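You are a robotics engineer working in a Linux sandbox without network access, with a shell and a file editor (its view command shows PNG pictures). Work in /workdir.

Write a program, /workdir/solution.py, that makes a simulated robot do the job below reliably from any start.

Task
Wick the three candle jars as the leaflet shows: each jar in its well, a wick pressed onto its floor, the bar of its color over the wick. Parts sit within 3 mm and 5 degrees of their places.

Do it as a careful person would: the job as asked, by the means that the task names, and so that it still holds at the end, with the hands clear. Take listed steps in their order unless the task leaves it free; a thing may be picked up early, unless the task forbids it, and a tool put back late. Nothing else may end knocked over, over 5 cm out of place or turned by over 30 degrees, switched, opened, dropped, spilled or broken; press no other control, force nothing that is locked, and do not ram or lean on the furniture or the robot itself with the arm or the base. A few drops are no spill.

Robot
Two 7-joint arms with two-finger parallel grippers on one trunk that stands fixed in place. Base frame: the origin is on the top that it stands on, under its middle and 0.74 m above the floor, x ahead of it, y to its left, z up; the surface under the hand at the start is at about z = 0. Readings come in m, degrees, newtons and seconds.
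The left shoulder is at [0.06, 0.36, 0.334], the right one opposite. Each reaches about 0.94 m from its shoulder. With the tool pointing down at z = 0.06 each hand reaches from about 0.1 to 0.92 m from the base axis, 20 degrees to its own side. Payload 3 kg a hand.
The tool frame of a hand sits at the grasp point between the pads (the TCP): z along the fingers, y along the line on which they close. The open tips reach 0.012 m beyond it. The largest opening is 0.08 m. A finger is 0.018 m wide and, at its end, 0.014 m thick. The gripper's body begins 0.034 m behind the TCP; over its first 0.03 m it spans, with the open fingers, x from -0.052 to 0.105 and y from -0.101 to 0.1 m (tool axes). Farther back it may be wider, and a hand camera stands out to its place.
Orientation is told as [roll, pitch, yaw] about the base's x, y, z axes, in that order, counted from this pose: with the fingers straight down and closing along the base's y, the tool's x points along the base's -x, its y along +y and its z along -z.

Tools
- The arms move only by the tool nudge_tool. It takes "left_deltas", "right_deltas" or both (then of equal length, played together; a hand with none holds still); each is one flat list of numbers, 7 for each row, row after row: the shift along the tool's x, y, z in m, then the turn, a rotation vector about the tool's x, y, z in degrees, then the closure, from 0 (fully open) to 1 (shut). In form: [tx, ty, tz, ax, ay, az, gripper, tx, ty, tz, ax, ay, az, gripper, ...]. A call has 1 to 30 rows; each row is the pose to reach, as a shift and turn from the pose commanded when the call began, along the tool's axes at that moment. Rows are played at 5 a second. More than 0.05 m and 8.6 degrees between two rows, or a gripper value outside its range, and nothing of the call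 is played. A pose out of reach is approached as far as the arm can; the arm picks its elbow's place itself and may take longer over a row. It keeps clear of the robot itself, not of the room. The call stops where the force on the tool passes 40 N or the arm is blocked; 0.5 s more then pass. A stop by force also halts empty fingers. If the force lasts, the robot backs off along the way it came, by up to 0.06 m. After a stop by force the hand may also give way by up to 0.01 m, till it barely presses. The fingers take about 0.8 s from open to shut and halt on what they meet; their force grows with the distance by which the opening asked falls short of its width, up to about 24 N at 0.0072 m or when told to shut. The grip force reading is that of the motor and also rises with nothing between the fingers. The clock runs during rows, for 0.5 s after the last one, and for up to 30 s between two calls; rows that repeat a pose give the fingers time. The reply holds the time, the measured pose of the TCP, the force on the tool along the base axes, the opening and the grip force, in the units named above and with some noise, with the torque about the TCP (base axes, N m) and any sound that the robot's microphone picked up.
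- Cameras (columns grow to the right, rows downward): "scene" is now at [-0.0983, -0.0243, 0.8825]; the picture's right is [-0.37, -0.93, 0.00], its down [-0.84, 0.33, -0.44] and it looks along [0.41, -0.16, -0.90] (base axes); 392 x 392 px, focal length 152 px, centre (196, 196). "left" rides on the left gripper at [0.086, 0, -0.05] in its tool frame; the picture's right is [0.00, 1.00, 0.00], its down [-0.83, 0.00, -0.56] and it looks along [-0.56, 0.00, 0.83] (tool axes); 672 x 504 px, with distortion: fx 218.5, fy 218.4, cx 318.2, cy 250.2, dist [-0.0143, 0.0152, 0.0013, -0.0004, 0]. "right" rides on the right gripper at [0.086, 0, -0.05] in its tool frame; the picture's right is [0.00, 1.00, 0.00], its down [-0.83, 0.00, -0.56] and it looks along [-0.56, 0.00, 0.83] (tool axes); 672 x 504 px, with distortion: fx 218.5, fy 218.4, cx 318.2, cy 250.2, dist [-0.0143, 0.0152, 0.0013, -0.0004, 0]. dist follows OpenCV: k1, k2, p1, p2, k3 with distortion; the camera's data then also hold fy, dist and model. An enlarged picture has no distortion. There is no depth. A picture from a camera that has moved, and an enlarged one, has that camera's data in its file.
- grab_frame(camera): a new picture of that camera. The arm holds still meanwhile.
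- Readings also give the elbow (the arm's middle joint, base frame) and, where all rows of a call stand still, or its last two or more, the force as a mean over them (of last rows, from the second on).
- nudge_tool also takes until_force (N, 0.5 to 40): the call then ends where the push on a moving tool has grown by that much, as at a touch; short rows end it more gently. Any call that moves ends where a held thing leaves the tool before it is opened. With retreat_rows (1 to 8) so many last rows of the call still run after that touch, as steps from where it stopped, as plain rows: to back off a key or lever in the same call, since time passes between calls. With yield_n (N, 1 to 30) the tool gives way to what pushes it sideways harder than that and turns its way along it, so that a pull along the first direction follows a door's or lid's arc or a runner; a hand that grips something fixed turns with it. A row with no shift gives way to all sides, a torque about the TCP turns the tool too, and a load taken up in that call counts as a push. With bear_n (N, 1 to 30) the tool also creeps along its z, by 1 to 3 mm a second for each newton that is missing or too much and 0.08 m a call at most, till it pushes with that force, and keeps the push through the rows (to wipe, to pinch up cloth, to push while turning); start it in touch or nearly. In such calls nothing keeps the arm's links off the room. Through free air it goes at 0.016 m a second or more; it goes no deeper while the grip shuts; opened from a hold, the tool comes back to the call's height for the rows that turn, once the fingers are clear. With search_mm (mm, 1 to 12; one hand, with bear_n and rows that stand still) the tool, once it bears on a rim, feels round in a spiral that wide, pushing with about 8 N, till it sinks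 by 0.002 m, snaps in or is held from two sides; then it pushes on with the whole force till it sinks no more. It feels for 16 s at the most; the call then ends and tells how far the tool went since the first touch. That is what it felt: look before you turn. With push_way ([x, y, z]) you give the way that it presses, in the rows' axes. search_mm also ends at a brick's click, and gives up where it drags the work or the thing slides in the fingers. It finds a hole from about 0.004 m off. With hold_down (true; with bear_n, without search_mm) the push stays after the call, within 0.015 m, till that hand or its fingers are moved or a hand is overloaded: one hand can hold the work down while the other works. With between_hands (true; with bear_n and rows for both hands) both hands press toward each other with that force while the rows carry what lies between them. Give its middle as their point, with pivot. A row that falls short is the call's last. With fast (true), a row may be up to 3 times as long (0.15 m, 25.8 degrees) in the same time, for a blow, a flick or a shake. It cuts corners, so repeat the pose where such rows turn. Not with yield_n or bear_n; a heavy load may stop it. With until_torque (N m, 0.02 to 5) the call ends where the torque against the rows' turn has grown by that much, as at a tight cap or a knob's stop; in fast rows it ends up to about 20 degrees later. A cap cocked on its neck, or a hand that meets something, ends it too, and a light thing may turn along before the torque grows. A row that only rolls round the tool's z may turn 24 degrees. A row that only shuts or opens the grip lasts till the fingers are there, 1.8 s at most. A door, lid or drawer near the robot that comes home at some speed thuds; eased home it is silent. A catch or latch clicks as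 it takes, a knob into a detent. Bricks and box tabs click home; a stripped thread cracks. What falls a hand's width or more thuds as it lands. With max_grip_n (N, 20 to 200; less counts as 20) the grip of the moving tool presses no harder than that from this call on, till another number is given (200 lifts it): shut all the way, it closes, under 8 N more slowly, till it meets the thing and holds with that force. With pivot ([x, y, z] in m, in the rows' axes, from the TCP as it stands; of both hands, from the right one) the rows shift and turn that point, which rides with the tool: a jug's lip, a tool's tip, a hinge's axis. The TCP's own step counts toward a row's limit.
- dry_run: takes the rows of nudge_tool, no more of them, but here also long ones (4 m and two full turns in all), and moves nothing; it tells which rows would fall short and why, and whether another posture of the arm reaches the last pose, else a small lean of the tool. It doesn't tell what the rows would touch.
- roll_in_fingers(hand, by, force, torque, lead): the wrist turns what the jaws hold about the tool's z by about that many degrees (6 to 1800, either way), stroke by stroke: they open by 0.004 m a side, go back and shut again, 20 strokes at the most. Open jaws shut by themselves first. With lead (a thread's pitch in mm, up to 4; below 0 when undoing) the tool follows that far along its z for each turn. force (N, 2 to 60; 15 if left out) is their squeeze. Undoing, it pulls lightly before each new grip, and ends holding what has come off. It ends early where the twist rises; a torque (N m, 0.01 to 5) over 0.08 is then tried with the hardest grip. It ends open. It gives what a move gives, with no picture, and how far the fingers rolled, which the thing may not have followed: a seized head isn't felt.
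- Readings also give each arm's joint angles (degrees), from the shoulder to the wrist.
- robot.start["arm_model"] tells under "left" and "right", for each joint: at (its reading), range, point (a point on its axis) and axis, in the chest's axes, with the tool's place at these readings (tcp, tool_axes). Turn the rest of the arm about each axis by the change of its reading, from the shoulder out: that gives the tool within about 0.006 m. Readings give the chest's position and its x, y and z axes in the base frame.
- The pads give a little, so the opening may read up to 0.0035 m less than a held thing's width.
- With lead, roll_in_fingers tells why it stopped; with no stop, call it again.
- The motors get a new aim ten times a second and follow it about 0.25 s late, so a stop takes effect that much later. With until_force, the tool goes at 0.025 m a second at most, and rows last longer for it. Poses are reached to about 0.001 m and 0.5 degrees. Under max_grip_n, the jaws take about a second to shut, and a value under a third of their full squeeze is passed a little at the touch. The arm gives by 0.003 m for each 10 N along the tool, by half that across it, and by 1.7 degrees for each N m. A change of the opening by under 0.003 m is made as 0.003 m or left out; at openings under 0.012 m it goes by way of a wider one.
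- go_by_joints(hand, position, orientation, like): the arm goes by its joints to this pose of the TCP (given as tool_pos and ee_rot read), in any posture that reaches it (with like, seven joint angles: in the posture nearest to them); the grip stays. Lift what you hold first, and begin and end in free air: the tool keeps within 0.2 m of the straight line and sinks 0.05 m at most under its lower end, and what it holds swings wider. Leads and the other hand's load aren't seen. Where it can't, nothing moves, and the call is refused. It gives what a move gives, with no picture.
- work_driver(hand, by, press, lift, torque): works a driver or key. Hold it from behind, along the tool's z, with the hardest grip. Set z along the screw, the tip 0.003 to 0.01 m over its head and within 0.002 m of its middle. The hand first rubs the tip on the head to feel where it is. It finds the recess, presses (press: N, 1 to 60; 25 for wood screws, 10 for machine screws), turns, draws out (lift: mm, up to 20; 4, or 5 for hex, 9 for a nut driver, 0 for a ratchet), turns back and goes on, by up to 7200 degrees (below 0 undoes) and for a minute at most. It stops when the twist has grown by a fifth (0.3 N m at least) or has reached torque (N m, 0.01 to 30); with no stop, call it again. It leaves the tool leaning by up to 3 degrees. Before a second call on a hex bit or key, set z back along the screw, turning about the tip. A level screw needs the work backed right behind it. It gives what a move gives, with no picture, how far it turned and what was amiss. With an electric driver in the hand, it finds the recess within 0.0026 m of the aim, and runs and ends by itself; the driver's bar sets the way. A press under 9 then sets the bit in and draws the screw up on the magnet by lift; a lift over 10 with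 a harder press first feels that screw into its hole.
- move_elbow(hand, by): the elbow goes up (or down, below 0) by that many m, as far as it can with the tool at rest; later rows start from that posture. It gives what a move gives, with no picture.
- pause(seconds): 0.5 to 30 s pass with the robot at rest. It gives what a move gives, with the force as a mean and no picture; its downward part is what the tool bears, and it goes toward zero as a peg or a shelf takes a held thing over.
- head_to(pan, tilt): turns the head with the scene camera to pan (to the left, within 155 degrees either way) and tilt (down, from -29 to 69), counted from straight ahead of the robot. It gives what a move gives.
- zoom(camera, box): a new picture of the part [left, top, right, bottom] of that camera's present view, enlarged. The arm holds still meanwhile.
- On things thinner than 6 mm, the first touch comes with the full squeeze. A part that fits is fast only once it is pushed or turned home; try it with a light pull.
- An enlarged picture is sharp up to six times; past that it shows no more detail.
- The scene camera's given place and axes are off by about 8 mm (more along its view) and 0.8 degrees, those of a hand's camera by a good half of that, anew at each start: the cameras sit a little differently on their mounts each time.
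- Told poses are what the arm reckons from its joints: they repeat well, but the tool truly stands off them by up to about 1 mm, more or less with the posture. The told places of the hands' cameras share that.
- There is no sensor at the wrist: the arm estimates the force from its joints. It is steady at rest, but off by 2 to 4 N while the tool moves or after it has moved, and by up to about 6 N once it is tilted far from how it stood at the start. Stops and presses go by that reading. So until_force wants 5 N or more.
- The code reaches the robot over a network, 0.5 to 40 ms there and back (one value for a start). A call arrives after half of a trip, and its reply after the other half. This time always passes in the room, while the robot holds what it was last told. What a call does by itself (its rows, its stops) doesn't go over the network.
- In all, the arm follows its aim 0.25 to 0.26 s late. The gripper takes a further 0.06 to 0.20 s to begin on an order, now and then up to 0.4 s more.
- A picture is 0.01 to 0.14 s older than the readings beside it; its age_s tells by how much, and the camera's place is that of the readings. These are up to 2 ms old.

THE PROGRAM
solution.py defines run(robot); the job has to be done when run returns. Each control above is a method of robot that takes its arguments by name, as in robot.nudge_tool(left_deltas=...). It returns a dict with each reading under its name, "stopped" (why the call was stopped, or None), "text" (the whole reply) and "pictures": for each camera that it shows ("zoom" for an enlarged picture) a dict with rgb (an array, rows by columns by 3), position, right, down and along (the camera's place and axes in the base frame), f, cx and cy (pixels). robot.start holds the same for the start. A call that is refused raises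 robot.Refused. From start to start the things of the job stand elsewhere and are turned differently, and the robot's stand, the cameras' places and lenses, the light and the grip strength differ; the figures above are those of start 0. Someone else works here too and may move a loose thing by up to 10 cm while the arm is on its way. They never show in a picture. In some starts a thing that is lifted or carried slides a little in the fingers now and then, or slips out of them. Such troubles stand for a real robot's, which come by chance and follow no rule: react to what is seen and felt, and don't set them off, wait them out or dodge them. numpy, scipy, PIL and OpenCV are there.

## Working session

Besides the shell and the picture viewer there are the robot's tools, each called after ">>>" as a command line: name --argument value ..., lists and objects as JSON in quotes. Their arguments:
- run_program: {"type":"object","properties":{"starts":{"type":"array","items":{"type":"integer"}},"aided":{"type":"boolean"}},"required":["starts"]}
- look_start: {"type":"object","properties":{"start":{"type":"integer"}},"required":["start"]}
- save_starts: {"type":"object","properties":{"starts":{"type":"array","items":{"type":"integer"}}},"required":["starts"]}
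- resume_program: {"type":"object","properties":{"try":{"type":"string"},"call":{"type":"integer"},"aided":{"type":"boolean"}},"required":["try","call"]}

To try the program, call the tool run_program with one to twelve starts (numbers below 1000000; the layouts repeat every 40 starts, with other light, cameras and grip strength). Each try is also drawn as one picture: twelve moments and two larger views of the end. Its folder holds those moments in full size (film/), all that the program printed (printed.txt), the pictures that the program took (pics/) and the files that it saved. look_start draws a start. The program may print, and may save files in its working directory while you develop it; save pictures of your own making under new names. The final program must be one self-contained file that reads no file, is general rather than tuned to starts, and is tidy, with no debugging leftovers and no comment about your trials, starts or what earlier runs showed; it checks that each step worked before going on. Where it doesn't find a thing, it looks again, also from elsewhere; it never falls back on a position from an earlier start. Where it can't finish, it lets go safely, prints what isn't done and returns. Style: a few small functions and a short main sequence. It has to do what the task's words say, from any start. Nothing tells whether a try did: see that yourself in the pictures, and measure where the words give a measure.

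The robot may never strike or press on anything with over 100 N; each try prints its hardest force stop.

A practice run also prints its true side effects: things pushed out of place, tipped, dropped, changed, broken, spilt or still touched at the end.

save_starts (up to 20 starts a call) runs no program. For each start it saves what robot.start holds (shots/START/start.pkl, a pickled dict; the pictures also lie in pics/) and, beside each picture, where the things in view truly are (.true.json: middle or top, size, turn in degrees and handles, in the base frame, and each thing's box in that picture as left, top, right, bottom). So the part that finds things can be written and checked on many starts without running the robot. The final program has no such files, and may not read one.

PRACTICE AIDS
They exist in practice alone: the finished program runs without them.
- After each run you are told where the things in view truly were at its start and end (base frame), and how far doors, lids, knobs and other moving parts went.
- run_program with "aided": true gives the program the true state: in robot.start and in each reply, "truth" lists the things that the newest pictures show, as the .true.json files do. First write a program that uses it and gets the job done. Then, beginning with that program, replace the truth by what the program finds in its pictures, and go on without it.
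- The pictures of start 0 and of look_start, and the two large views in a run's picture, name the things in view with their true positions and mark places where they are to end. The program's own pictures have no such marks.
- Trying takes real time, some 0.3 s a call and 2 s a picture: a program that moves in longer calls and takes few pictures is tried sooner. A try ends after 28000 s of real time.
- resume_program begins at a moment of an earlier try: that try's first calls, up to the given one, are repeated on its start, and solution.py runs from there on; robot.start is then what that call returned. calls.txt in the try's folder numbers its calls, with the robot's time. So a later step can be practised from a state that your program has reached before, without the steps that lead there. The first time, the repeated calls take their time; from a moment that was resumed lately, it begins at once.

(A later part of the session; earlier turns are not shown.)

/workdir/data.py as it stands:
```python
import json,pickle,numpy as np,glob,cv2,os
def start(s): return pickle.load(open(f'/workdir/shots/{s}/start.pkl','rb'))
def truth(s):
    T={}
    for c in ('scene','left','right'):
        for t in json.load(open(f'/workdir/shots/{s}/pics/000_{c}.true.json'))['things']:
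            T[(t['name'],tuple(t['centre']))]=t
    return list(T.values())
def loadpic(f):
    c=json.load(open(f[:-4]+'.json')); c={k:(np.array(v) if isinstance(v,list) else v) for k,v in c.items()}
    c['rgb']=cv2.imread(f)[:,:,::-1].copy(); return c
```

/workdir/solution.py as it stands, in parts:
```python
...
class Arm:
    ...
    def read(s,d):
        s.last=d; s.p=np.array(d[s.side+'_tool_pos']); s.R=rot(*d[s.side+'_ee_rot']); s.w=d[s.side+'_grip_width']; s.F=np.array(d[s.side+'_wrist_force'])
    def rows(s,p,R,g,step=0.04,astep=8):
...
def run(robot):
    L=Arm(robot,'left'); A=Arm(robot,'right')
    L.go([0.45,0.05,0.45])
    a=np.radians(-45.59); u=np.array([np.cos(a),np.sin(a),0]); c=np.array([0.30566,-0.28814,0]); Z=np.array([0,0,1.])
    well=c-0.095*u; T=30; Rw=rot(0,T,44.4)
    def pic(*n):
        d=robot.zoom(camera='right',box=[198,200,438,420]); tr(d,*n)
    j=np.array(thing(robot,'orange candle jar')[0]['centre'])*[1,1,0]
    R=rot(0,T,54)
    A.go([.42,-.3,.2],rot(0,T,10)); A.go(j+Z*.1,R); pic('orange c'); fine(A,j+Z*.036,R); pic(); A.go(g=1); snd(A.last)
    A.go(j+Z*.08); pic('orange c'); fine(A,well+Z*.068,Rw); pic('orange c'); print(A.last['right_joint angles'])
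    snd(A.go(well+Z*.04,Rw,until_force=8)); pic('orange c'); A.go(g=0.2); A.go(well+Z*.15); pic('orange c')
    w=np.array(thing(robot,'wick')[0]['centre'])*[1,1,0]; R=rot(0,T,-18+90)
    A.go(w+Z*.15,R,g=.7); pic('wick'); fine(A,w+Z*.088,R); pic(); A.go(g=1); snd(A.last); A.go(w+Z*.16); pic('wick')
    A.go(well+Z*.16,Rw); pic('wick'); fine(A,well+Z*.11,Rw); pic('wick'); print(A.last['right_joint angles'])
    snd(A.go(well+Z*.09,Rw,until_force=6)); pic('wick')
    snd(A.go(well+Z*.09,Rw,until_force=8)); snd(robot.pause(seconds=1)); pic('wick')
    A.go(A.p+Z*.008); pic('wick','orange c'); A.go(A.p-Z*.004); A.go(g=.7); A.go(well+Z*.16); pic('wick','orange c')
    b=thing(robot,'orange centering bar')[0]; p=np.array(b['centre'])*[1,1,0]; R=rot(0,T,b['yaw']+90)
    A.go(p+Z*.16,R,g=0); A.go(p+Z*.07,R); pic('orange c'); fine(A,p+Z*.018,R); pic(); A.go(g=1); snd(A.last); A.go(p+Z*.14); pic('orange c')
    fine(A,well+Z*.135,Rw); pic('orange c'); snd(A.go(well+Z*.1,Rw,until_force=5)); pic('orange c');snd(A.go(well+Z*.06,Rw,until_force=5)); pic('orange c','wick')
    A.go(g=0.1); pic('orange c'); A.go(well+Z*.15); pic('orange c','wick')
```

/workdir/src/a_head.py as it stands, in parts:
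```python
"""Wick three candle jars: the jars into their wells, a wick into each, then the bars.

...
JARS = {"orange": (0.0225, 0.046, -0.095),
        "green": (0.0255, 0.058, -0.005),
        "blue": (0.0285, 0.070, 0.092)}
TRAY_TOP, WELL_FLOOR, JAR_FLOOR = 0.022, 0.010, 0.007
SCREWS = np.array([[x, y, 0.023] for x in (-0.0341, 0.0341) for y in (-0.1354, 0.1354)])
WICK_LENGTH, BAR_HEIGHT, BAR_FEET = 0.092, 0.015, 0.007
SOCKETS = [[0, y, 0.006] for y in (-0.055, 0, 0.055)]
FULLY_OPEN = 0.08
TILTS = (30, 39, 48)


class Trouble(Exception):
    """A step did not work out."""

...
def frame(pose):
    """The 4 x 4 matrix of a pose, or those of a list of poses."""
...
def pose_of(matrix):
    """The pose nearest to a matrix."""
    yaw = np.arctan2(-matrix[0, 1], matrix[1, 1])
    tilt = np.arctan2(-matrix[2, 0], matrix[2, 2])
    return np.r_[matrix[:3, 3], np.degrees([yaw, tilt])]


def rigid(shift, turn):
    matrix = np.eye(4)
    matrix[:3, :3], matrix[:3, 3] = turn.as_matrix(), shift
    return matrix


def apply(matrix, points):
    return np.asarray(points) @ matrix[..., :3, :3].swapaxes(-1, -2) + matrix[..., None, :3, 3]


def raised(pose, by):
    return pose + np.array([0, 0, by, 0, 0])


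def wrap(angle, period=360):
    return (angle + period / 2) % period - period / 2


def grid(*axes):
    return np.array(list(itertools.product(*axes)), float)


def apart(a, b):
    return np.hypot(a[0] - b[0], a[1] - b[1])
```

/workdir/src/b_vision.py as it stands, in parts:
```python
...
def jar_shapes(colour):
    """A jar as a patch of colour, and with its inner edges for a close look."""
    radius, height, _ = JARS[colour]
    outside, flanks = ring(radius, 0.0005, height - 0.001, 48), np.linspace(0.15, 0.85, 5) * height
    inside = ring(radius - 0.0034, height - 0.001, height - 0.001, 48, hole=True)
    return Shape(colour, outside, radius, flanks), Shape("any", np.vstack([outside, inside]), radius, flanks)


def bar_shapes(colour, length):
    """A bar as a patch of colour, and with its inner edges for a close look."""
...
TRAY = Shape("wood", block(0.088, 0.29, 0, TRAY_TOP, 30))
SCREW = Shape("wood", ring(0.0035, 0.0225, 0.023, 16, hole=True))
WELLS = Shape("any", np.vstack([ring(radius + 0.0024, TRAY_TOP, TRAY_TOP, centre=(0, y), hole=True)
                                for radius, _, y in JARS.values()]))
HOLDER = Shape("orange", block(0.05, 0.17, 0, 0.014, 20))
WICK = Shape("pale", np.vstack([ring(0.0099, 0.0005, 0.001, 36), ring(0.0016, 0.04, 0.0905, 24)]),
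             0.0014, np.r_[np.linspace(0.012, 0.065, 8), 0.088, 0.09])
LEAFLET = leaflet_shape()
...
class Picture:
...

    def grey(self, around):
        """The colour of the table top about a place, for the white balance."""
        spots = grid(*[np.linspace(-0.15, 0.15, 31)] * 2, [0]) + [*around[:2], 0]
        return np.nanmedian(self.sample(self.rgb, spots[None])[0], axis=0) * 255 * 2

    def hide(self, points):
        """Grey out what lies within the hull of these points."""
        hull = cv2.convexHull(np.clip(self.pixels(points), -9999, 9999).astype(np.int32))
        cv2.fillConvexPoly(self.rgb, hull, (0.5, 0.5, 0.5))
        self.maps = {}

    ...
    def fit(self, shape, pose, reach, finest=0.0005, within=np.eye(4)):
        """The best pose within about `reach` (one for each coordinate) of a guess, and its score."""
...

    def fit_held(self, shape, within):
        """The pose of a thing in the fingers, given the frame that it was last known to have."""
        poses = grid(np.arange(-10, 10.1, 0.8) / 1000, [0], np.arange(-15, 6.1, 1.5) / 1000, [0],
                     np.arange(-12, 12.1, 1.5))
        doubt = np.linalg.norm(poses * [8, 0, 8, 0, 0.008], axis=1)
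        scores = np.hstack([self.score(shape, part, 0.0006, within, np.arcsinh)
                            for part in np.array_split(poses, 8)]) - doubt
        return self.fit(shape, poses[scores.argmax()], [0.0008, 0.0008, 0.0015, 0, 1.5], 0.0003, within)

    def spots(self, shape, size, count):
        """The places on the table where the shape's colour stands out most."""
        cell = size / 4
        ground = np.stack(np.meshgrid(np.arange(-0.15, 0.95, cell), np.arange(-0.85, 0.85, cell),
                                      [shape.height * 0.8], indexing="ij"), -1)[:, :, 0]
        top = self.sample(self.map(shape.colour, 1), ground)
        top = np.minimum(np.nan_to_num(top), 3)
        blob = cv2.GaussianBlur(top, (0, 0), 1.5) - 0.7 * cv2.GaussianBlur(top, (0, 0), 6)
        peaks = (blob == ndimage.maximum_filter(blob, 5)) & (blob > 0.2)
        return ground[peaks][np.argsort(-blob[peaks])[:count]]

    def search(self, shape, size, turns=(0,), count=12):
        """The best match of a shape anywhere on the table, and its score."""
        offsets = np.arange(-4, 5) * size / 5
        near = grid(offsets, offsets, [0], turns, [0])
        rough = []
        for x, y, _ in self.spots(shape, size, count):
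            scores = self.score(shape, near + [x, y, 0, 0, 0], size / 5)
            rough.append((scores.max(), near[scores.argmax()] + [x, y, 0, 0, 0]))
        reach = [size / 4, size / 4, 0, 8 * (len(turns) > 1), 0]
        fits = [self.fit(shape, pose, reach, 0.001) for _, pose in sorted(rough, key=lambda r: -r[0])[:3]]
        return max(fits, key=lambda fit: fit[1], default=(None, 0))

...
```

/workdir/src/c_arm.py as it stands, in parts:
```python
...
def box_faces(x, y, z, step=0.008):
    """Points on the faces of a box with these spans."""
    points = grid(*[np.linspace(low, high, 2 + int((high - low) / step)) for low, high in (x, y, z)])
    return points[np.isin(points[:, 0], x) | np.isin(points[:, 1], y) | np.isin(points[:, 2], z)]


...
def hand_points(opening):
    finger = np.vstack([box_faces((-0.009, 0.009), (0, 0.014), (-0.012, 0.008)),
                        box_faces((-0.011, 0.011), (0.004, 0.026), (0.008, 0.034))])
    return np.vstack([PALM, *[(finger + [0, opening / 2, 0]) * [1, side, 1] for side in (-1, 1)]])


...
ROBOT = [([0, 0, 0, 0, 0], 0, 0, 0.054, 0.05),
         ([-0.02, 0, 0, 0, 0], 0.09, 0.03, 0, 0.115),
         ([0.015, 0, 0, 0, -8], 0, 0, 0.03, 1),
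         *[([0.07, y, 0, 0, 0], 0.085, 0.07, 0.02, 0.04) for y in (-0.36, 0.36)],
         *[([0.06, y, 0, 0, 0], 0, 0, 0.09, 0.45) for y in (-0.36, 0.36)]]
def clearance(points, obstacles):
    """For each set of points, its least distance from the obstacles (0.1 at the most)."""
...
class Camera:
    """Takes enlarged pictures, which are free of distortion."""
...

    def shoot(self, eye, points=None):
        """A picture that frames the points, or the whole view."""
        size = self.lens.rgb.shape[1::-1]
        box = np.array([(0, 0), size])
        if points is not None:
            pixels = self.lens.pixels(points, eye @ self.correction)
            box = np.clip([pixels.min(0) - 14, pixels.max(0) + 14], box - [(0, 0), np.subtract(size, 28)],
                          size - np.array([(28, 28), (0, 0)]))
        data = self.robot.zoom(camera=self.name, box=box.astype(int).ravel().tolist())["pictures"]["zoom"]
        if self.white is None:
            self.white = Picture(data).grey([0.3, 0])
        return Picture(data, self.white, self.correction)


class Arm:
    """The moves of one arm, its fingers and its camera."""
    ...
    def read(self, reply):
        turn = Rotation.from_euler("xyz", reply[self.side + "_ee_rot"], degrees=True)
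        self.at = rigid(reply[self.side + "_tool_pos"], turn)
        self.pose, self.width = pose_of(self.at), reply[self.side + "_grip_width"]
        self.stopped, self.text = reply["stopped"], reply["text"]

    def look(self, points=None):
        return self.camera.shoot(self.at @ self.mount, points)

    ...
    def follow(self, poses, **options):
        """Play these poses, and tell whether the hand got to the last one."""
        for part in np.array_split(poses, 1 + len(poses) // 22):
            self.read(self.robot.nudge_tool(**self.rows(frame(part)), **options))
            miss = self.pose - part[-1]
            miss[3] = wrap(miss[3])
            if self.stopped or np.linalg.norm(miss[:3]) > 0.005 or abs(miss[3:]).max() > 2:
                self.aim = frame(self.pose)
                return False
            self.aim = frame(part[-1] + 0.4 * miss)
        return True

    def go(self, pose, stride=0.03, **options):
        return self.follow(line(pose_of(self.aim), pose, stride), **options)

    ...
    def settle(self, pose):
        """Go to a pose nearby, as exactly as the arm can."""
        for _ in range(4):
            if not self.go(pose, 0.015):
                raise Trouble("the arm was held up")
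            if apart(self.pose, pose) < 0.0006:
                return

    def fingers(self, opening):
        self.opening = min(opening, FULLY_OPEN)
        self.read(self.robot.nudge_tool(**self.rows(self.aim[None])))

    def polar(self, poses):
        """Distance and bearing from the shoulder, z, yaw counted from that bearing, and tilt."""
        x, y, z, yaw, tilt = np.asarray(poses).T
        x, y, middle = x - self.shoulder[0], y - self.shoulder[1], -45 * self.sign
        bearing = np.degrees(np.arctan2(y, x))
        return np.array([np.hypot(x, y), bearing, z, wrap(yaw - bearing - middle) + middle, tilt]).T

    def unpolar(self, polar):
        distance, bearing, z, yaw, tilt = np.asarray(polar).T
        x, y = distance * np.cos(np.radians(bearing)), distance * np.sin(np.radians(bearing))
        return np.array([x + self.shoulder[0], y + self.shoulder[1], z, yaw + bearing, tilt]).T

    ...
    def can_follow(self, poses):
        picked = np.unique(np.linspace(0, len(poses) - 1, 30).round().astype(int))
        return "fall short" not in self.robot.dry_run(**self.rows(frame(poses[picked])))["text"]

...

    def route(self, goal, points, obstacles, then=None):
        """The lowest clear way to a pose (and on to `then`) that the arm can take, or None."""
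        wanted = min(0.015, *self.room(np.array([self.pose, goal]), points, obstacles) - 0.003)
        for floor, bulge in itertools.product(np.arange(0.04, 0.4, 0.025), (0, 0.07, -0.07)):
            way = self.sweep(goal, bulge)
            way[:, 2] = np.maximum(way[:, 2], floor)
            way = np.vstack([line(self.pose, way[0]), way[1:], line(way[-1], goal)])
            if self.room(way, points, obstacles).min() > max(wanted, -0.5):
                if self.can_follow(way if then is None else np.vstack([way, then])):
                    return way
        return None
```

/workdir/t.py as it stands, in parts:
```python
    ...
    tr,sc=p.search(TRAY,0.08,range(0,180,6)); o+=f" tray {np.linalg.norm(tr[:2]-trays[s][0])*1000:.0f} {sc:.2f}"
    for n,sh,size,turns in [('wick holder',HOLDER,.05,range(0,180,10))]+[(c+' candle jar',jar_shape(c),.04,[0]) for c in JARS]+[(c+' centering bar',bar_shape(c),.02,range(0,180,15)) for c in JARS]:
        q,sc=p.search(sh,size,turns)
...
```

```bash
cd /workdir && python3 - <<'EOF'
s=open('/workdir/src/b_vision.py').read()
old=s[s.index("    def fit_held("):s.index("    def spots(")]
new='''    def fit_held(self, shape, within):
        """How far a held thing has slid from the frame that it last had, and the score."""
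        def span(low, high, step):
            return np.arange(low, high + step / 2, step)

        wide = grid(span(-0.0096, 0.0096, 0.0008), [0], span(-0.015, 0.006, 0.0015), [0], span(-12, 12, 1.5))
        fine = grid(span(-0.0008, 0.0008, 0.0002), span(-0.0008, 0.0008, 0.0004),
                    span(-0.0015, 0.0015, 0.0005), [0], span(-1.5, 1.5, 0.5))
        best = np.zeros(5)
        for moves, width in ((wide, 0.0006), (fine, 0.0003)):
            poses = best + moves
            scores = np.hstack([self.score(shape, part, width, within, np.arcsinh)
                                for part in np.array_split(poses, 8)])
            best = poses[np.argmax(scores - np.linalg.norm(poses * [20, 0, 20, 0, 0.02], axis=1))]
        return best, self.score(shape, [best], 0.0008, within)[0]

'''
s=s.replace(old,new)
s=s.replace('''    def grey(self''','''    def shows(self, points):
        pixels = self.pixels(points)
        return (pixels > 0).all() and (pixels < self.rgb.shape[1::-1]).all()

    def grey(self''')
open('/workdir/src/b_vision.py','w').write(s)
EOF
cat > src/d_task.py <<'EOF'


# ---------------------------------------------------------------- the things

class Grasp:
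    """A way to hold a part: the hand's turns about it, the TCP's place on it, and its width there."""

    def __init__(self, turns, behind, height, width):
        self.turns, self.behind, self.height, self.width = turns, behind, height, width
        self.opening = min(width + 0.016, FULLY_OPEN)

    def poses(self, at):
        """The hand's poses for a part at this pose, by tilt and by turn."""
        poses = np.array([[at + [0, 0, self.height, turn, tilt] for turn in self.turns] for tilt in TILTS])
        yaw = np.radians(poses[..., 3])
        poses[..., :2] += self.behind * np.dstack([np.cos(yaw), np.sin(yaw)])
        return poses


class Thing:
    """A loose thing. A part has a seat in the tray, which it enters from `entry` above."""

    def __init__(self, kind, colour, shapes, footprint, grasps=(), seat=0.0, entry=0.0):
        self.kind, self.colour, self.name = kind, colour, f"{colour} {kind}"
        self.shape, self.detail = shapes
        self.footprint, self.grasps, self.seat, self.entry = footprint, grasps, seat, entry
        self.is_round = footprint[0] == 0
        self.pose, self.done = None, False

    def corners(self, margin=0.0):
        corners = self.shape.corners
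        return apply(frame(self.pose), corners + margin * np.sign(corners - corners.mean(0)))

    def reach(self, distance, angle):
        return [distance, distance, 0, 0 if self.is_round else angle, 0]


def make_parts():
    around, wick_foot = range(0, 360, 15), WELL_FLOOR + JAR_FLOOR
    jars, wicks, bars = [], [], []
    for colour, (radius, height, _) in JARS.items():
        length, bar_foot = 2 * radius + 0.013, WELL_FLOOR + height - BAR_FEET
        jars.append(Thing("jar", colour, jar_shapes(colour), (0, 0, radius),
                          [Grasp(around, 0, height - 0.01, 2 * radius)], WELL_FLOOR, TRAY_TOP - WELL_FLOOR))
        wicks.append(Thing("wick", colour, (WICK, WICK), (0, 0, 0.005),
                           [Grasp(around, 0, WICK_LENGTH - 0.01, 0.003)], wick_foot, height - JAR_FLOOR))
        bars.append(Thing("bar", colour, bar_shapes(colour, length), (0.01, length / 2, 0),
                          [Grasp((0, 180), 0.004, 0.018, length), Grasp((90, 270), 0.004, 0.018, 0.02)],
                          bar_foot, wick_foot + WICK_LENGTH - bar_foot))
    return jars, wicks, bars


class Bench:
    """The working arm, and what is known of the table."""

    def __init__(self, robot):
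        self.robot, self.arm, self.tray, self.leaflet = robot, None, None, None
        self.jars, self.wicks, self.bars = make_parts()
        self.holder = Thing("holder", "wick", (HOLDER, HOLDER), (0.025, 0.085, 0))
        self.parts = self.jars + self.wicks + self.bars
        self.sightings = []
        self.held, self.hold = None, None

    def home(self, part):
        seat = apply(frame(self.tray), [[0, JARS[part.colour][2], part.seat]])[0]
        return np.r_[seat, self.tray[3], 0]

    def obstacles(self, without=()):
        leaflet = pose_of(frame(self.leaflet) @ frame([0.05, 0, -0.025, 0, 30]))
        things = [thing for thing in [self.holder, *self.parts] if thing not in without and thing is not self.held]
        found = [(thing.pose, *thing.footprint, thing.shape.height) for thing in things if thing.pose is not None]
        unseen = [(self.tray * [1, 1, 0, 0, 0], 1, 1, 0, thing.shape.height + 0.006)
                  for thing in things if thing.pose is None]
        return [*ROBOT, (leaflet, 0.06, 0.215, 0.005, 0.31), (self.tray, 0.044, 0.145, 0, TRAY_TOP),
                *found, *unseen[:1]]

    def merit(self, poses, opening, without=()):
        """The clearance at each pose, a little less for a twisted or steep wrist."""
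        flat = poses.reshape(-1, 5)
        room = self.arm.room(flat, hand_points(opening), self.obstacles(without))
        strain = (self.arm.polar(flat)[:, 3] / 90) ** 2 + (flat[:, 4] - TILTS[0]) / 12
        return (np.minimum(room, 0.016) * (1 - 0.08 * strain)).reshape(poses.shape[:-1])

    def travel(self, goals, down=0.0):
        """Go to the first of these poses that a way leads to, and tell which it was."""
        points = hand_points(self.arm.opening)
        if self.held:
            points = np.vstack([points, apply(self.hold, box_faces(*self.held.shape.corners[[0, -1]].T))])
        for goal in goals[:8]:
            way = self.arm.route(raised(goal, down), points, self.obstacles(), goal)
            if way is not None:
                if not self.arm.follow(way):
                    raise Trouble(f"the arm was held up on its way ({self.arm.stopped})")
                return goal
        raise Trouble("the arm finds no clear way")

    def overlook(self, spot, height, turn=0, beyond=0.08):
        """Bring the hand's camera over a spot, with the hand turned from its bearing by about `turn`."""
        bearing = self.arm.polar([*spot[:2], 0, 0, 0])[1]
        choices = grid([0, 0.03, 0.07, 0.12], [0, -20, 20, -45, 45, -80, 80], TILTS[:2])
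        yaw = np.radians(bearing + turn + choices[:, 1])
        poses = np.column_stack([spot[0] + beyond * np.cos(yaw), spot[1] + beyond * np.sin(yaw),
                                 height + choices[:, 0], np.degrees(yaw), choices[:, 2]])
        clear = self.arm.room(poses, hand_points(self.arm.opening), self.obstacles()) > 0.02
        self.travel(poses[clear][np.argsort(np.abs(choices[clear]) @ [600, 1, 3])])


# ---------------------------------------------------------------- finding

def choose_arm(bench):
    """Find tray and leaflet with the head's camera; take the arm at the tray and park the other."""
    camera, table = Camera(bench.robot, "scene"), grid([0.05, 0.7], [-0.5, 0.5], [0])
    for pan in (None, 0, -30, 30):
        if pan is not None:
            bench.robot.head_to(pan=pan, tilt=60)
        eye = camera.shoot().told
        bench.tray, score = camera.shoot(table, eye).search(TRAY, 0.08, range(0, 180, 6), within=0.6)
        if score > 0.35:
            break
    else:
        raise Trouble("the tray is not to be seen")
    side, other = ("left", "right") if bench.tray[1] > 0 else ("right", "left")
    bench.arm, idle = Arm(bench.robot, side), Arm(bench.robot, other)
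    idle.go(np.r_[idle.pose[:2], 0.45, idle.pose[3:]])
    idle.go(np.array([0.33, 0.2 * idle.sign, 0.55, 0, 0]))
    bench.leaflet, score = camera.shoot(table, eye).leaflet()
    if score < 0.3:
        raise Trouble("the leaflet is not to be seen")


def sight_screws(bench, picture, reach):
    """Note where the picture shows the tray's screws."""
    tray, _ = picture.fit(TRAY, bench.tray, [reach, reach, 0, 200 * reach, 0], 0.001)
    for index, screw in enumerate(apply(frame(tray), SCREWS)):
        pose, score = picture.fit(SCREW, [*screw[:2], 0, 0, 0], [0.003, 0.003, 0, 0, 0], 0.0003)
        if score > 0.45:
            bench.sightings.append((picture, index, picture.pixels(np.r_[pose[:2], screw[2]])))
    return tray


def calibrate(bench):
    """Find how the hand's camera truly sits and where the tray is, from the sightings of its screws."""
    def unpack(values):
        return (rigid(values[:3], Rotation.from_rotvec(values[3:6])),
                np.array([values[6], values[7], 0, values[8], 0]))

    def misses(values):
        correction, tray = unpack(values)
        screws = apply(frame(tray), SCREWS)
        return np.hstack([picture.pixels(screws[index], picture.told @ correction) - pixel
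                          for picture, index, pixel in bench.sightings] + [values[:3] * 60, values[3:6] * 40])

    rough = least_squares(misses, np.r_[np.zeros(6), bench.tray[[0, 1, 3]]], x_scale="jac")
    result = least_squares(misses, rough.x, x_scale="jac", loss="soft_l1")
    if len(bench.sightings) < 7 or np.median(abs(result.fun)) > 1.5:
        raise Trouble("the tray's screws could not be measured")
    bench.arm.camera.correction, bench.tray = unpack(result.x)


def measure_tray(bench, views):
    """Look at the tray from each (height, turn), and calibrate on it."""
    for height, turn in views:
        bench.overlook(bench.tray, height, turn, 0.03 + height / 2)
        reach = 0.015 if bench.sightings else 0.04
        picture = bench.arm.look(apply(frame(bench.tray), TRAY.corners + reach * np.sign(TRAY.corners) * [1, 1, 0]))
        tray = sight_screws(bench, picture, reach)
        if reach > 0.015:
            bench.tray = tray
    calibrate(bench)


def orient_tray(bench):
    """Turn the tray's pose so that the wells lie in the order of their sizes."""
    pictures = {picture for picture, _, _ in bench.sightings}
    for picture in pictures:
        picture.eye = picture.told @ bench.arm.camera.correction
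    poses = bench.tray + grid([0], [0], [0], [0, 180], [0])
    bench.tray = poses[sum(picture.score(WELLS, poses, 0.001) for picture in pictures).argmax()]


def track(thing, picture):
    """Bring a thing's pose up to date with a picture; tell whether the picture shows it."""
    score = 0
    if thing.pose is not None:
        pose, score = picture.fit(thing.shape, thing.pose, thing.reach(0.006, 5))
    if score < 0.6:
        size = 2 * max(thing.footprint[0], thing.footprint[2])
        pose, score = picture.search(thing.shape, size, (0,) if thing.is_round else range(0, 180, 12))
    if score >= 0.6:
        thing.pose = pose
    return score >= 0.6


def track_wicks(bench, picture):
    """Share out the wicks that stand in the holder among those still to be set."""
    fits = [picture.fit(WICK, [*socket, 0, 0], [0.003, 0.003, 0, 0, 0])
            for socket in apply(frame(bench.holder.pose), SOCKETS)]
    standing = [pose for pose, score in fits if score > 0.55]
    waiting = [wick for wick in bench.wicks if not wick.done]
    if len(standing) < len(waiting):
        return []
    for wick, pose in zip(waiting, sorted(standing, key=lambda pose: apart(pose, bench.tray))):
        wick.pose = pose
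    return waiting


def survey(bench):
    """Take a wide picture, bring the loose things up to date with it, and list those it shows."""
    picture, seen = bench.arm.look(), []
    leaflet, score = picture.fit(LEAFLET, bench.leaflet, [0.03, 0.03, 0, 4, 0], 0.002)
    if score > 0.5:
        bench.leaflet = leaflet
    picture.hide(apply(frame(bench.leaflet), grid([0], [-0.21, 0.21], [0]).tolist()
                       + grid([0.152], [-0.21, 0.21], [0.265]).tolist()))
    if track(bench.holder, picture):
        seen += track_wicks(bench, picture)
        picture.hide(bench.holder.corners(0.002))
    for part in sorted(bench.jars + bench.bars, key=lambda part: not part.done):
        if not part.done and track(part, picture):
            seen.append(part)
        if part.done or part in seen:
            picture.hide(part.corners(0.002))
    return seen


def find(bench, parts):
    """Look over the table from one place after another, till each of these parts was seen."""
    arm, missing = bench.arm, set(parts)
    tour = arm.unpolar([[distance, -arm.sign * bearing, 0, 0, 0] for distance, bearing in LOOKOUTS])
    for spot in [part.pose for part in parts if part.pose is not None][:1] + list(tour):
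        try:
            bench.overlook(spot, 0.2)
        except Trouble:
            continue
        missing -= set(survey(bench))
        if not missing:
            return
    raise Trouble("not found: " + ", ".join(part.name for part in missing))


# ---------------------------------------------------------------- handling

def choose_grips(bench, part, grasp, goal):
    """The hand's poses for taking a part and for setting it down, best first, and their merit."""
    seated = [other for other in bench.parts if other.done and part.kind != "jar"]
    takes, puts = grasp.poses(part.pose), grasp.poses(goal)
    taking = bench.merit(takes, grasp.opening, [part])
    putting = bench.merit(puts, grasp.opening, [part, *seated])
    tilt = np.argmax(np.minimum(taking.max(1), putting.max(1)) + (taking.max(1) + putting.max(1)) / 10)
    ranked = [poses[tilt][np.argsort(-merits[tilt])][:np.sum(merits[tilt] > ENOUGH_ROOM)]
              for poses, merits in ((takes, taking), (puts, putting))]
    return *ranked, min(taking[tilt].max(), putting[tilt].max())


def approach(bench, part, grasp, goal):
    """Hover over a part until a fresh look agrees with the plan; give the pose to grip it from."""
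    for _ in range(5):
        takes, _, merit = choose_grips(bench, part, grasp, goal)
        if merit <= ENOUGH_ROOM:
            raise Trouble(f"there is no room to take the {part.name}")
        bench.arm.opening = grasp.opening
        grip = bench.travel(takes, down=0.06)
        if part not in survey(bench):
            find(bench, [part])
            continue
        grip = nearest(grasp.poses(part.pose), grip)
        if apart(grip, bench.arm.pose) < 0.012 and bench.merit(grip, grasp.opening, [part]) > ENOUGH_ROOM:
            return grip
    raise Trouble(f"the {part.name} does not keep its place")


def nearest(poses, pose):
    poses = poses.reshape(-1, 5)
    return poses[np.argmin(abs(wrap(poses[:, 3] - pose[3])) + abs(poses[:, 4] - pose[4]))]


def take(bench, part, grasp, goal):
    """Grip a part and lift it."""
    arm, grip = bench.arm, approach(bench, part, grasp, goal)
    if not (arm.go(raised(grip, 0.05)) and arm.go(grip, 0.01, until_force=7)):
        raise Trouble(f"the hand met something on its way down to the {part.name}")
    pose, score = arm.look(part.corners(0.008)).fit(part.detail, part.pose, part.reach(0.002, 3), 0.0003)
    if score < 0.55 or apart(pose, part.pose) > 0.004:
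        raise Trouble(f"the {part.name} is not between the fingers")
    part.pose = pose
    grip = nearest(grasp.poses(pose), grip)
    arm.settle(grip)
    arm.fingers(0)
    bench.held = part
    standing = np.r_[pose[:3], grip[3] if part.is_round else pose[3], 0]
    bench.hold = np.linalg.inv(arm.at) @ frame(standing)
    bench.hold[1, 3] = 0
    check_grip(bench, grasp)
    arm.go(raised(grip, 0.03), 0.015)
    check_grip(bench, grasp)


def check_grip(bench, grasp):
    if not -min(0.004, grasp.width / 2) < bench.arm.width - grasp.width < 0.002:
        raise Trouble(f"the {bench.held.name} is not in the fingers")


def check_hold(bench, grasp):
    """See how the held part sits in the fingers now."""
    check_grip(bench, grasp)
    part, within = bench.held, bench.arm.at @ bench.hold
    part.pose = pose_of(within)
    slide, score = bench.arm.look(part.corners(0.012)).fit_held(part.detail, within)
    if score < 0.5:
        raise Trouble(f"the {part.name} is not to be seen in the fingers")
    bench.hold = bench.hold @ frame(slide)


def carry(bench, grasp, goal, puts, height):
    """Bring the held part over its goal; give the frame that it is to have there."""
    hand = bench.travel(puts, down=height)
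    check_hold(bench, grasp)
    yaw = pose_of(frame(hand) @ bench.hold)[3]
    return np.r_[goal[:3], yaw if bench.held.is_round else goal[3] + 180 * round((yaw - goal[3]) / 180), 0]


def seat(bench, grasp, goal, entry):
    """Lower the held part into its seat, until it is felt to stand there."""
    def hand(height):
        return pose_of(frame(raised(goal, height)) @ np.linalg.inv(bench.hold))

    arm, part = bench.arm, bench.held
    close = 0.01 if part.kind == "wick" else entry + 0.004
    for _ in range(4):
        arm.go(hand(entry + 0.008))
        arm.go(hand(close), 0.01, until_force=6)
        check_hold(bench, grasp)
        arm.settle(hand(close))
        if arm.go(hand(0.004), 0.004, until_force=7):
            arm.go(hand(-0.005), 0.0015, until_force=6)
            if arm.stopped and (part.kind != "wick" or press(arm)):
                return
    raise Trouble(f"the {part.name} does not go home")


def press(arm):
    """Press a wick that touches the floor, until its tab is heard to take."""
    for force in (10, 15, 22):
        if "snap" not in arm.text:
            arm.go(raised(arm.pose, -0.008), 0.0015, until_force=force)
    return "snap" in arm.text


def let_go(bench, opening, rise):
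    bench.arm.fingers(opening)
    bench.held = None
    bench.arm.go(raised(bench.arm.pose, rise), 0.015)


def move(bench, part, grasp, goal, entry):
    """Take a part, set it down at the goal and let it go."""
    take(bench, part, grasp, goal)
    _, puts, _ = choose_grips(bench, part, grasp, goal)
    puts = grasp.poses(goal)[TILTS.index(min(TILTS, key=lambda tilt: abs(tilt - bench.arm.pose[4])))]
    seated = [other for other in bench.parts if other.done and part.kind != "jar"]
    puts = puts[np.argsort(-bench.merit(puts, grasp.opening, seated))]
    goal = carry(bench, grasp, goal, puts, entry + 0.016)
    seat(bench, grasp, goal, entry)
    part.pose = goal
    let_go(bench, grasp.width + 0.012, entry + 0.012 if part.kind == "bar" else 0.05)


def is_home(bench, part):
    """Whether a close picture shows the part within its tolerance."""
    home = bench.home(part)
    part.pose = home
    pose, score = bench.arm.look(part.corners(0.01)).fit(part.detail, home, part.reach(0.002, 3), 0.0003)
    return score > 0.55 and apart(pose, home) < 0.003 and abs(pose[3] - home[3]) < 5


def make_room(bench, bar):
    """Take a bar by its sides to a place where the fingers can get at its ends."""
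    ends, sides = bar.grasps
    lying, others = bar.pose, bench.obstacles([bar])
    spots = bench.arm.unpolar(grid(np.arange(0.28, 0.56, 0.04), np.arange(-30, 90, 8) * -bench.arm.sign,
                                   [0], [-50, 50], [0]))
    for spot in sorted(spots, key=lambda spot: apart(spot, lying)):
        if (clearance(apply(frame([spot]), bar.shape.corners), others)[0] > 0.04
                and bench.merit(ends.poses(spot)[0], ends.opening, [bar]).max() > 0.012
                and choose_grips(bench, bar, sides, spot)[2] > ENOUGH_ROOM):
            return move(bench, bar, sides, spot, 0.005)
    raise Trouble(f"there is no room to take the {bar.name}")


def recover(bench):
    """After a mishap: set down what is still held, and get the hand clear."""
    part, arm = bench.held, bench.arm
    if part and arm.width > 0.0015:
        arm.go(raised(arm.pose, -0.2), 0.004, until_force=6)
    let_go(bench, max(arm.opening, arm.width + 0.014) if part else arm.opening, 0.06)


def fit_all(bench, parts):
    """Bring each of these parts to its place, with fresh tries after a mishap."""
    for _ in range(len(parts) + 6):
        waiting = [part for part in parts if not part.done]
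        if not waiting:
            return
        merits = [choose_grips(bench, part, part.grasps[0], bench.home(part))[2] for part in waiting]
        index = np.argmax(np.minimum(merits, 0.008)) if parts is bench.jars else 0
        part = waiting[index]
        try:
            if merits[index] <= ENOUGH_ROOM and part.kind == "bar":
                make_room(bench, part)
            move(bench, part, part.grasps[0], bench.home(part), part.entry)
            part.done = is_home(bench, part)
            if not part.done:
                raise Trouble(f"the {part.name} is not in its place")
        except Trouble as trouble:
            print(f"Trying again: {trouble}.")
            recover(bench)
            find(bench, [part])
    if not all(part.done for part in parts):
        raise Trouble("too many mishaps")


def run(robot):
    bench = Bench(robot)
    try:
        choose_arm(bench)
        measure_tray(bench, [(0.19, -60), (0.19, 0), (0.19, 60)])
        find(bench, bench.parts)
        measure_tray(bench, [(0.08, -20), (0.08, 20)])
        orient_tray(bench)
        for parts in (bench.jars, bench.wicks, bench.bars):
            fit_all(bench, parts)
        bench.overlook(bench.tray, 0.25)
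        print("All three jars are wicked.")
    except (Trouble, robot.Refused) as trouble:
        print(f"Stopped: {trouble}. Not done:", ", ".join(part.name for part in bench.parts if not part.done))
        if bench.arm:
            recover(bench)
EOF
python3 - <<'EOF'
s=open('/workdir/src/a_head.py').read()
s=s.replace("TILTS = (30, 39, 48)\n","""TILTS = (30, 39, 48)
ENOUGH_ROOM = 0.003
# Where the hand looks for things: distance from its shoulder, bearing toward the other arm.
LOOKOUTS = [(0.38, 70), (0.36, 25), (0.5, -10), (0.36, -35), (0.6, 10), (0.5, 80), (0.25, 90)]
""")
open('/workdir/src/a_head.py','w').write(s)
s=open('/workdir/src/c_arm.py').read()
s=s.replace("def shoot(self, eye, points=None):","def shoot(self, points=None, eye=None):").replace("self.camera.shoot(self.at @ self.mount, points)","self.camera.shoot(points, self.at @ self.mount)")
s=s.replace('''        size = self.lens.rgb.shape[1::-1]
        box = np.array([(0, 0), size])
        if points is not None:
            pixels = self.lens.pixels(points, eye @ self.correction)
            box = np.clip([pixels.min(0) - 14, pixels.max(0) + 14], box - [(0, 0), np.subtract(size, 28)],
                          size - np.array([(28, 28), (0, 0)]))
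''','''        size = self.lens.rgb.shape[1::-1]
        box = np.array([(0, 0), size])
        if points is not None:
            pixels = np.clip(self.lens.pixels(points, eye @ self.correction), 8, np.subtract(size, 8))
            box = np.array([pixels.min(0) - 8, pixels.max(0) + 8])
''')
s=s.replace("def route(self, goal, points, obstacles, then=None):","def route(self, goal, points, obstacles, then):").replace("self.can_follow(way if then is None else np.vstack([way, then]))","self.can_follow(np.vstack([way, then]))")
open('/workdir/src/c_arm.py','w').write(s)
s=open('/workdir/src/b_vision.py').read()
s=s.replace("def spots(self, shape, size, count):","def spots(self, shape, size, within):").replace("peaks = (blob == ndimage.maximum_filter(blob, 5)) & (blob > 0.2)","peaks = (blob == ndimage.maximum_filter(blob, 5)) & (blob > 0.2) & (np.linalg.norm(ground, axis=2) < within)").replace("[:count]]","[:12]]")
s=s.replace("def search(self, shape, size, turns=(0,), count=12):","def search(self, shape, size, turns, within=1.0):").replace("self.spots(shape, size, count)","self.spots(shape, size, within)")
open('/workdir/src/b_vision.py','w').write(s)
EOF
cat > src/z_dev.py <<'EOF'


# ================= DEV ONLY
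import time, pickle, traceback
np.set_printoptions(precision=4, suppress=True, linewidth=220)
DEV = dict(n=0, truth=[], t=0, bench=None, pics={})
class Spy:
    def __init__(s, r): s.r = r; s.start = r.start; s.Refused = r.Refused
    def __getattr__(s, k):
        f = getattr(s.r, k)
        def g(**kw):
            d = f(**kw); DEV['n'] += 1
            if 'time_s' in d: DEV['t'] = d['time_s']
            if d.get('truth') and k == 'zoom': DEV['truth'] = d['truth']
            extra = [l for l in d['text'].split('\n') if 'heard' in l]
            if k == 'nudge_tool':
                side = 'left' if 'left_deltas' in kw else 'right'
                if d['stopped'] or extra:
                    log('  nudge', {a: b for a, b in kw.items() if 'deltas' not in a}, d[side + '_tool_pos'], d[side + '_ee_rot'], 'w', d[side + '_grip_width'], 'F', d[side + '_wrist_force'], extra, (d['stopped'] or '')[:110])
            if k == 'dry_run' and 'short' in d['text']: log('  dry', d['text'][:260].replace('\n', ' '))
            if k == 'zoom':
                b = DEV['bench']
                DEV['pics'][DEV['n']] = dict(truth=d.get('truth'), cor=b.arm.camera.correction if b and b.arm else None, white=b.arm.camera.white if b and b.arm else None, at=b.arm.at if b and b.arm else None, hold=b.hold if b else None, held=b.held.name if b and b.held else None, tray=b.tray if b else None)
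            return d
        return g
def log(*a): print(f"[{DEV['n']} {DEV['t']:.0f}s]", *a)
def true_of(th, pose):
    nm = {'jar': th.colour + ' candle jar', 'bar': th.colour + ' centering bar', 'wick': 'wick', 'holder': 'wick holder'}[th.kind]
    c = [t for t in DEV['truth'] if t['name'] == nm]
    if not c or pose is None: return ''
    mid = apply(frame(pose), [[0, 0, th.shape.height / 2]])[0]
    t = min(c, key=lambda t: np.linalg.norm(t['centre'] - mid))
    return f"err {np.round((mid - t['centre']) * 1000, 1)} " + ('' if th.is_round else f"yaw {wrap(pose[3] - t['yaw'] - 90, 180):.1f} ") + f"truetilt {t['tilt']}"
def wrapf(name, after, before=None):
    f = globals()[name]
    def g(*a, **k):
        if before: before(*a)
        r = f(*a, **k); after(r, *a); return r
    globals()[name] = g
LAST = {}
def wrapm(cls, name):
    f = getattr(cls, name)
    def g(*a, **k):
        r = f(*a, **k); LAST[name] = r; return r
    setattr(cls, name, g)
for m in ('fit', 'fit_held', 'search', 'leaflet'): wrapm(Picture, m)
wrapf('choose_arm', lambda r, b: log('tray', LAST['search'], 'leaflet', LAST['leaflet']))
def _cal(r, b):
    c = b.arm.camera.correction; sc = apply(frame(b.tray), SCREWS)
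    res = np.array([np.linalg.norm(p.pixels(sc[i], p.told @ c) - q) * np.linalg.norm(p.told[:3, 3] - sc[i]) / p.f * 1000 for p, i, q in b.sightings])
    log('calib', c[:3, 3], Rotation.from_matrix(c[:3, :3]).as_rotvec(degrees=True), 'tray', b.tray, 'res mm', np.round(res, 1))
wrapf('calibrate', _cal)
wrapf('orient_tray', lambda r, b: log('tray', b.tray))
wrapf('survey', lambda r, b: log('survey leaflet', b.leaflet, '|', ' | '.join(f"{t.name} {true_of(t, t.pose)}" for t in r)))
wrapf('approach', lambda r, b, p, g, goal: log('grip', p.name, r, 'polar', b.arm.polar(r), 'merit', b.merit(r, g.opening, [p])))
wrapf('take', lambda r, b, p, g, goal: log('taken', p.name, p.pose, 'score %.2f' % LAST['fit'][1], true_of(p, p.pose), 'w', b.arm.width, 'hold', pose_of(b.hold)))
wrapf('check_hold', lambda r, b, g: log('hold slide', LAST['fit_held'][0], 'score %.2f' % LAST['fit_held'][1], true_of(b.held, pose_of(b.arm.at @ b.hold)), 'at', b.arm.pose))
wrapf('seat', lambda r, b, g, goal, e: log('seated, off mm', np.round((pose_of(b.arm.at @ b.hold) - goal)[:3] * 1000, 1)))
wrapf('is_home', lambda r, b, p: log('HOME' if r else 'NOT HOME', p.name, 'off mm', np.round((LAST['fit'][0] - p.pose)[:4] * [1000, 1000, 1000, 1], 1), 'score %.2f' % LAST['fit'][1], true_of(p, p.pose)))
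wrapf('make_room', lambda r, b, p: log('made room', p.pose))
_B = Bench.__init__
def _init(s, r): _B(s, r); DEV['bench'] = s
Bench.__init__ = _init
_run = run
def run(robot):
    t = time.time()
    try: _run(Spy(robot))
    finally:
        pickle.dump(DEV['pics'], open('pics.pkl', 'wb')); log('end real %.0f s, cpu %.0f s' % (time.time() - t, time.process_time()))
EOF
cat > build.sh <<'EOF'
#!/bin/bash
cd /workdir
cat src/a_head.py src/b_vision.py src/c_arm.py src/d_task.py > final.py
if [ "$1" = final ]; then cp final.py solution.py; else cat final.py src/z_dev.py > solution.py; fi
python3 -c "import ast;ast.parse(open('solution.py').read())" && python3 -B -c "import solution" && wc -l final.py
EOF
chmod +x build.sh && ./build.sh
cat > feas.py <<'EOF'
from data import *
import sys,time
exec(open('final.py').read())
np.set_printoptions(precision=3,suppress=True,linewidth=200)
trays=pickle.load(open('trays.pkl','rb'))
class R: pass
def bench_of(s):
    r=R(); r.start=start(s); b=Bench(r); T=truth(s); N={t['name']:t for t in T}
    c,a=trays[s]; side='left' if c[1]>0 else 'right'; b.arm=Arm(r,side)
    b.tray=np.array([*c,0,a-90,0]); 
    if np.cos(np.radians(b.tray[3]))<0: b.tray[3]+=180
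    b.tray[3]+=180
    t=N['leaflet']; L=frame([*t['centre'][:2],0,t['yaw']+90,0]); b.leaflet=pose_of(L@frame([-.0965,0,0,0,0]))
    def P(t): return np.array([*t['centre'][:2],0,t['yaw']+90,0])
    for j in b.jars: j.pose=P(N[j.colour+' candle jar'])
    for j in b.bars: j.pose=P(N[j.colour+' centering bar'])
    b.holder.pose=P(N['wick holder'])
    for w,q in zip(b.wicks,sorted(apply(frame(b.holder.pose),SOCKETS),key=lambda q:apart(q,b.tray))): w.pose=np.r_[q,0,0]
    return b
if __name__=='__main__':
  for s in range(40):
    try: b=bench_of(s)
    except KeyError as e: print(s,'missing',e); continue
    o=f'{s} '; t0=time.time()
    for parts in (b.jars,b.wicks,b.bars):
        for _ in range(3):
            waiting=[p for p in parts if not p.done]
            res=[choose_grips(b,p,p.grasps[0],b.home(p)) for p in waiting]; merits=[r[2] for r in res]
            i=np.argmax(np.minimum(merits,.008)) if parts is b.jars else 0; p=waiting[i]
            o+=f" {p.colour[0]}{p.kind[0]} {merits[i]*1000:.0f}"+(f"/{res[i][0][0][4]:.0f}/{b.arm.polar(res[i][0][0])[3]:.0f}" if len(res[i][0]) else '')
            if merits[i]<=ENOUGH_ROOM: o+='!!'+(f"side {b.merit(p.grasps[1].poses(p.pose),p.grasps[1].opening,[p]).max()*1000:.0f}" if p.kind=='bar' else '')
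            p.pose=b.home(p); p.done=True
    print(o,f'{time.time()-t0:.0f}s')
EOF
python3 feas.py
```

```text
909 final.py
0  oj 9/30/7 gj 14/48/-21 bj 10/48/-86 ow 13/30/-88 gw 14/30/108 bw 16/30/3 ob 16/30/12 gb -4!!side 14 bb 16/30/21 1s
1  oj 9/30/-4 gj 16/30/-3 bj 16/30/0 ow 15/30/70 gw 15/30/76 bw 16/30/5 ob -6!!side 16 gb -8!!side -21 bb 0!!side 16 1s
2  oj 9/30/-7 gj 15/30/1 bj 16/30/-5 ow 14/30/105 gw 14/30/106 bw 16/30/3 ob 13/30/139 gb 16/30/45 bb 16/30/33 1s
3  oj 9/30/-6 gj 16/30/3 bj 16/30/2 ow 15/30/75 gw 15/30/79 bw 16/30/7 ob 15/39/-50 gb 11/30/30 bb 15/30/16 1s
4  oj 9/30/25 bj 16/30/-1 gj 15/30/-53 ow 15/30/58 gw 15/30/63 bw 16/30/-7 ob 2!!side 8 gb -20!!side -6 bb 16/30/-1 2s
5  gj 16/30/-10 bj 16/30/30 oj 5/39/12 ow 15/30/72 gw 15/30/77 bw 16/30/7 ob 16/30/20 gb 2!!side 16 bb 16/30/5 1s
6 missing 'wick holder'
7  oj 9/30/-7 gj 16/30/2 bj 7/48/63 ow 14/30/115 gw 14/30/116 bw 16/30/-3 ob 16/30/-39 gb 15/30/-71 bb 16/30/-36 1s
8  oj 9/30/14 gj 16/30/-6 bj 16/30/5 ow 15/30/65 gw 15/30/70 bw 16/30/-1 ob -0!!side 9 gb 7/39/-66 bb 16/30/-49 2s
9  oj 9/30/17 gj 16/30/6 bj 16/30/-9 ow 15/30/85 gw 15/30/88 bw 16/30/1 ob 9/30/10 gb -3!!side 1 bb 15/30/88 1s
10  oj 8/39/138 gj 16/30/12 bj 16/30/5 ow 16/30/55 gw 15/30/61 bw 16/30/6 ob 16/30/-32 gb 16/30/27 bb 16/30/-39 1s
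11  oj 9/30/2 gj 16/30/-10 bj 16/30/-6 ow 15/30/92 gw 15/30/94 bw 16/30/7 ob 4/30/41 gb 5/30/-69 bb 16/30/43 1s
12 missing 'wick holder'
13  oj 9/30/7 gj 16/30/50 bj 16/30/-6 ow 16/30/33 gw 16/30/41 bw 16/30/3 ob 16/30/-51 gb 16/30/-24 bb 0!!side -9 1s
14  oj 9/30/13 gj 15/30/-80 bj 16/30/-7 ow 15/30/68 gw 15/30/72 bw 16/30/0 ob 12/30/23 gb 15/30/-65 bb 16/30/19 1s
15  gj 16/30/-37 bj 16/30/1 oj 9/30/46 ow 16/30/48 gw 16/30/54 bw 16/30/-1 ob 12/30/88 gb 10/30/-47 bb 5/39/27 1s
16  gj 15/30/-59 oj 9/30/-12 bj 16/30/-7 ow 15/30/80 gw 15/30/84 bw 16/30/-3 ob 16/30/-16 gb 14/30/-105 bb 16/30/-26 1s
17  oj 9/30/3 gj 16/30/-7 bj 16/30/3 ow 15/30/65 gw 15/30/72 bw 16/30/3 ob -11!!side 16 gb -17!!side -0 bb 6/30/62 1s
18  oj 9/30/11 gj 16/30/-5 bj 16/30/-34 ow 15/30/62 gw 15/30/68 bw 16/30/-3 ob 16/30/-10 gb 16/30/-27 bb 16/30/46 1s
19  oj 9/30/-7 gj 16/30/-2 bj 16/30/5 ow 14/30/106 gw 14/30/108 bw 16/30/4 ob 16/30/-26 gb 14/30/-104 bb 15/30/73 1s
20  oj 9/30/-3 gj 16/30/30 bj 16/30/-36 ow 16/30/42 gw 16/30/49 bw 16/30/-5 ob 16/30/-50 gb -20!!side -21 bb 16/30/-35 1s
21  gj 14/39/-38 bj 16/30/-6 oj 9/30/34 ow 14/30/113 gw 14/30/114 bw 16/30/-6 ob -7!!side 16 gb 15/30/73 bb 16/30/53 1s
22  oj 9/30/3 gj 16/30/55 bj 16/30/-0 ow 15/30/82 gw 15/30/85 bw 16/30/-2 ob 16/30/-27 gb 14/30/-102 bb 11/30/-58 1s
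23 missing 'wick holder'
24  oj 9/30/-33 gj 16/30/-4 bj 14/39/-74 ow 15/30/57 gw 15/30/63 bw 16/30/-7 ob 16/30/-10 gb -49!!side 16 bb 15/30/-95 1s
25  oj 9/30/-90 gj 16/30/-16 bj 16/30/1 ow 15/30/73 gw 15/30/77 bw 16/30/6 ob -0!!side 4 gb 8/30/101 bb 10/30/21 1s
26  oj 9/30/-43 gj 16/30/5 bj 16/30/3 ow 14/30/114 gw 14/30/114 bw 16/30/-7 ob 15/30/-89 gb 14/30/-64 bb 16/30/-35 1s
27  oj 9/30/5 gj 16/30/-5 bj 15/30/-58 ow 16/30/53 gw 15/30/58 bw 16/30/3 ob 1!!side 14 gb -51!!side 16 bb -3!!side 15 1s
28  oj 9/30/25 gj 16/30/-7 bj 16/30/-7 ow 15/30/70 gw 15/30/75 bw 16/30/4 ob 15/30/-65 gb 7/30/75 bb 15/30/-58 1s
29  oj 9/30/-1 gj 16/30/-7 bj 0!! ow 14/30/94 gw 14/30/96 bw 16/30/7 ob 15/30/88 gb -1!!side 6 bb -3!!side 14 1s
30  gj 16/30/5 bj 16/30/4 oj 9/30/-7 ow 14/30/103 gw 14/30/105 bw 16/30/1 ob -8!!side 16 gb 15/30/-74 bb 13/30/148 1s
31  oj 9/30/-4 gj 16/30/-1 bj 15/39/6 ow 14/30/-107 gw 14/30/-108 bw 16/30/-4 ob 12/30/67 gb 16/30/42 bb 16/30/-2 1s
32  oj 9/30/-5 gj 15/30/-77 bj 14/48/57 ow 15/30/74 gw 15/30/78 bw 16/30/6 ob 16/30/-30 gb 16/30/21 bb 16/30/8 1s
33  oj 9/30/-5 gj 16/30/13 bj 15/39/-17 ow 15/30/63 gw 15/30/68 bw 16/30/-3 ob 16/30/52 gb 16/30/54 bb -14!!side 10 1s
34  oj 9/30/-28 gj 16/30/7 bj 16/30/5 ow 16/30/6 gw 16/30/-1 bw 16/30/8 ob 14/30/-112 gb -17!!side -3 bb 10/39/11 1s
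35  gj 15/30/-38 oj 8/48/-95 bj 16/30/5 ow 15/30/97 gw 14/30/99 bw 16/30/-3 ob -1!!side -4 gb 16/30/28 bb -3!!side 15 1s
36  oj 9/30/-82 gj 14/39/-92 bj 16/30/-5 ow 14/30/110 gw 14/30/111 bw 16/30/7 ob -5!!side -63 gb 7/48/-34 bb 15/30/-58 1s
37  oj 9/30/-4 gj 14/30/1 bj 16/30/-3 ow 14/30/111 gw 14/30/111 bw 16/30/7 ob 16/30/21 gb 16/30/54 bb 16/30/-38 1s
38  oj 9/30/3 gj 16/30/-6 bj 16/30/-42 ow 15/30/73 gw 15/30/79 bw 16/30/-6 ob 16/30/-6 gb 6/30/-33 bb -4!!side 4 1s
39  oj 9/30/-3 bj 16/30/4 gj 9/39/-109 ow 16/30/35 gw 16/30/43 bw 16/30/5 ob 2!!side 15 gb 16/30/-11 bb 12/30/-80 1s
```

```bash
cd /workdir && cat > drawl.py <<'EOF'
from feas import *
def drawb(b,lab,S=620):
    im=np.full((560,640,3),235,'u1'); sg=-b.arm.sign
    def px(p): p=np.asarray(p); return np.stack([320-(p[...,1]+0.25*sg)*S,480-p[...,0]*S],-1).round().astype(np.int32)
    def box(pose,hx,hy,r,col):
        q=apply(frame(np.r_[pose[:4],0]),[[hx,hy,0],[hx,-hy,0],[-hx,-hy,0],[-hx,hy,0]])
        cv2.fillConvexPoly(im,px(q),col); 
        if r: cv2.polylines(im,[px(q)],True,col,max(1,int(2*r*S)))
    for o in ROBOT: box(np.array(o[0],float),*o[1:4],(150,150,150))
    box(pose_of(frame(b.leaflet)@frame([.076,0,0,0,0])),.076,.21,0,(255,255,255)); box(b.tray,.044,.145,0,(120,180,220)); box(b.holder.pose,.025,.085,0,(40,60,110))
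    C=dict(orange=(0,130,255),green=(0,150,0),blue=(220,90,0))
    for t in b.jars+b.bars: box(t.pose,*t.footprint,C[t.colour])
    for t in b.jars: cv2.circle(im,tuple(px(b.home(t))),int(t.footprint[2]*S),C[t.colour],1)
    cv2.putText(im,lab,(5,25),0,.8,(0,0,0),2); return im
L=[int(a) for a in sys.argv[1:]]
ims=[drawb(bench_of(s),str(s)) for s in L]
while len(ims)%3: ims.append(ims[0]*0)
cv2.imwrite('v.png',np.vstack([np.hstack(ims[k:k+3]) for k in range(0,len(ims),3)]))
EOF
python3 drawl.py 1 4 9 13 17 20 29 35 36
```

```text
(no output)
```

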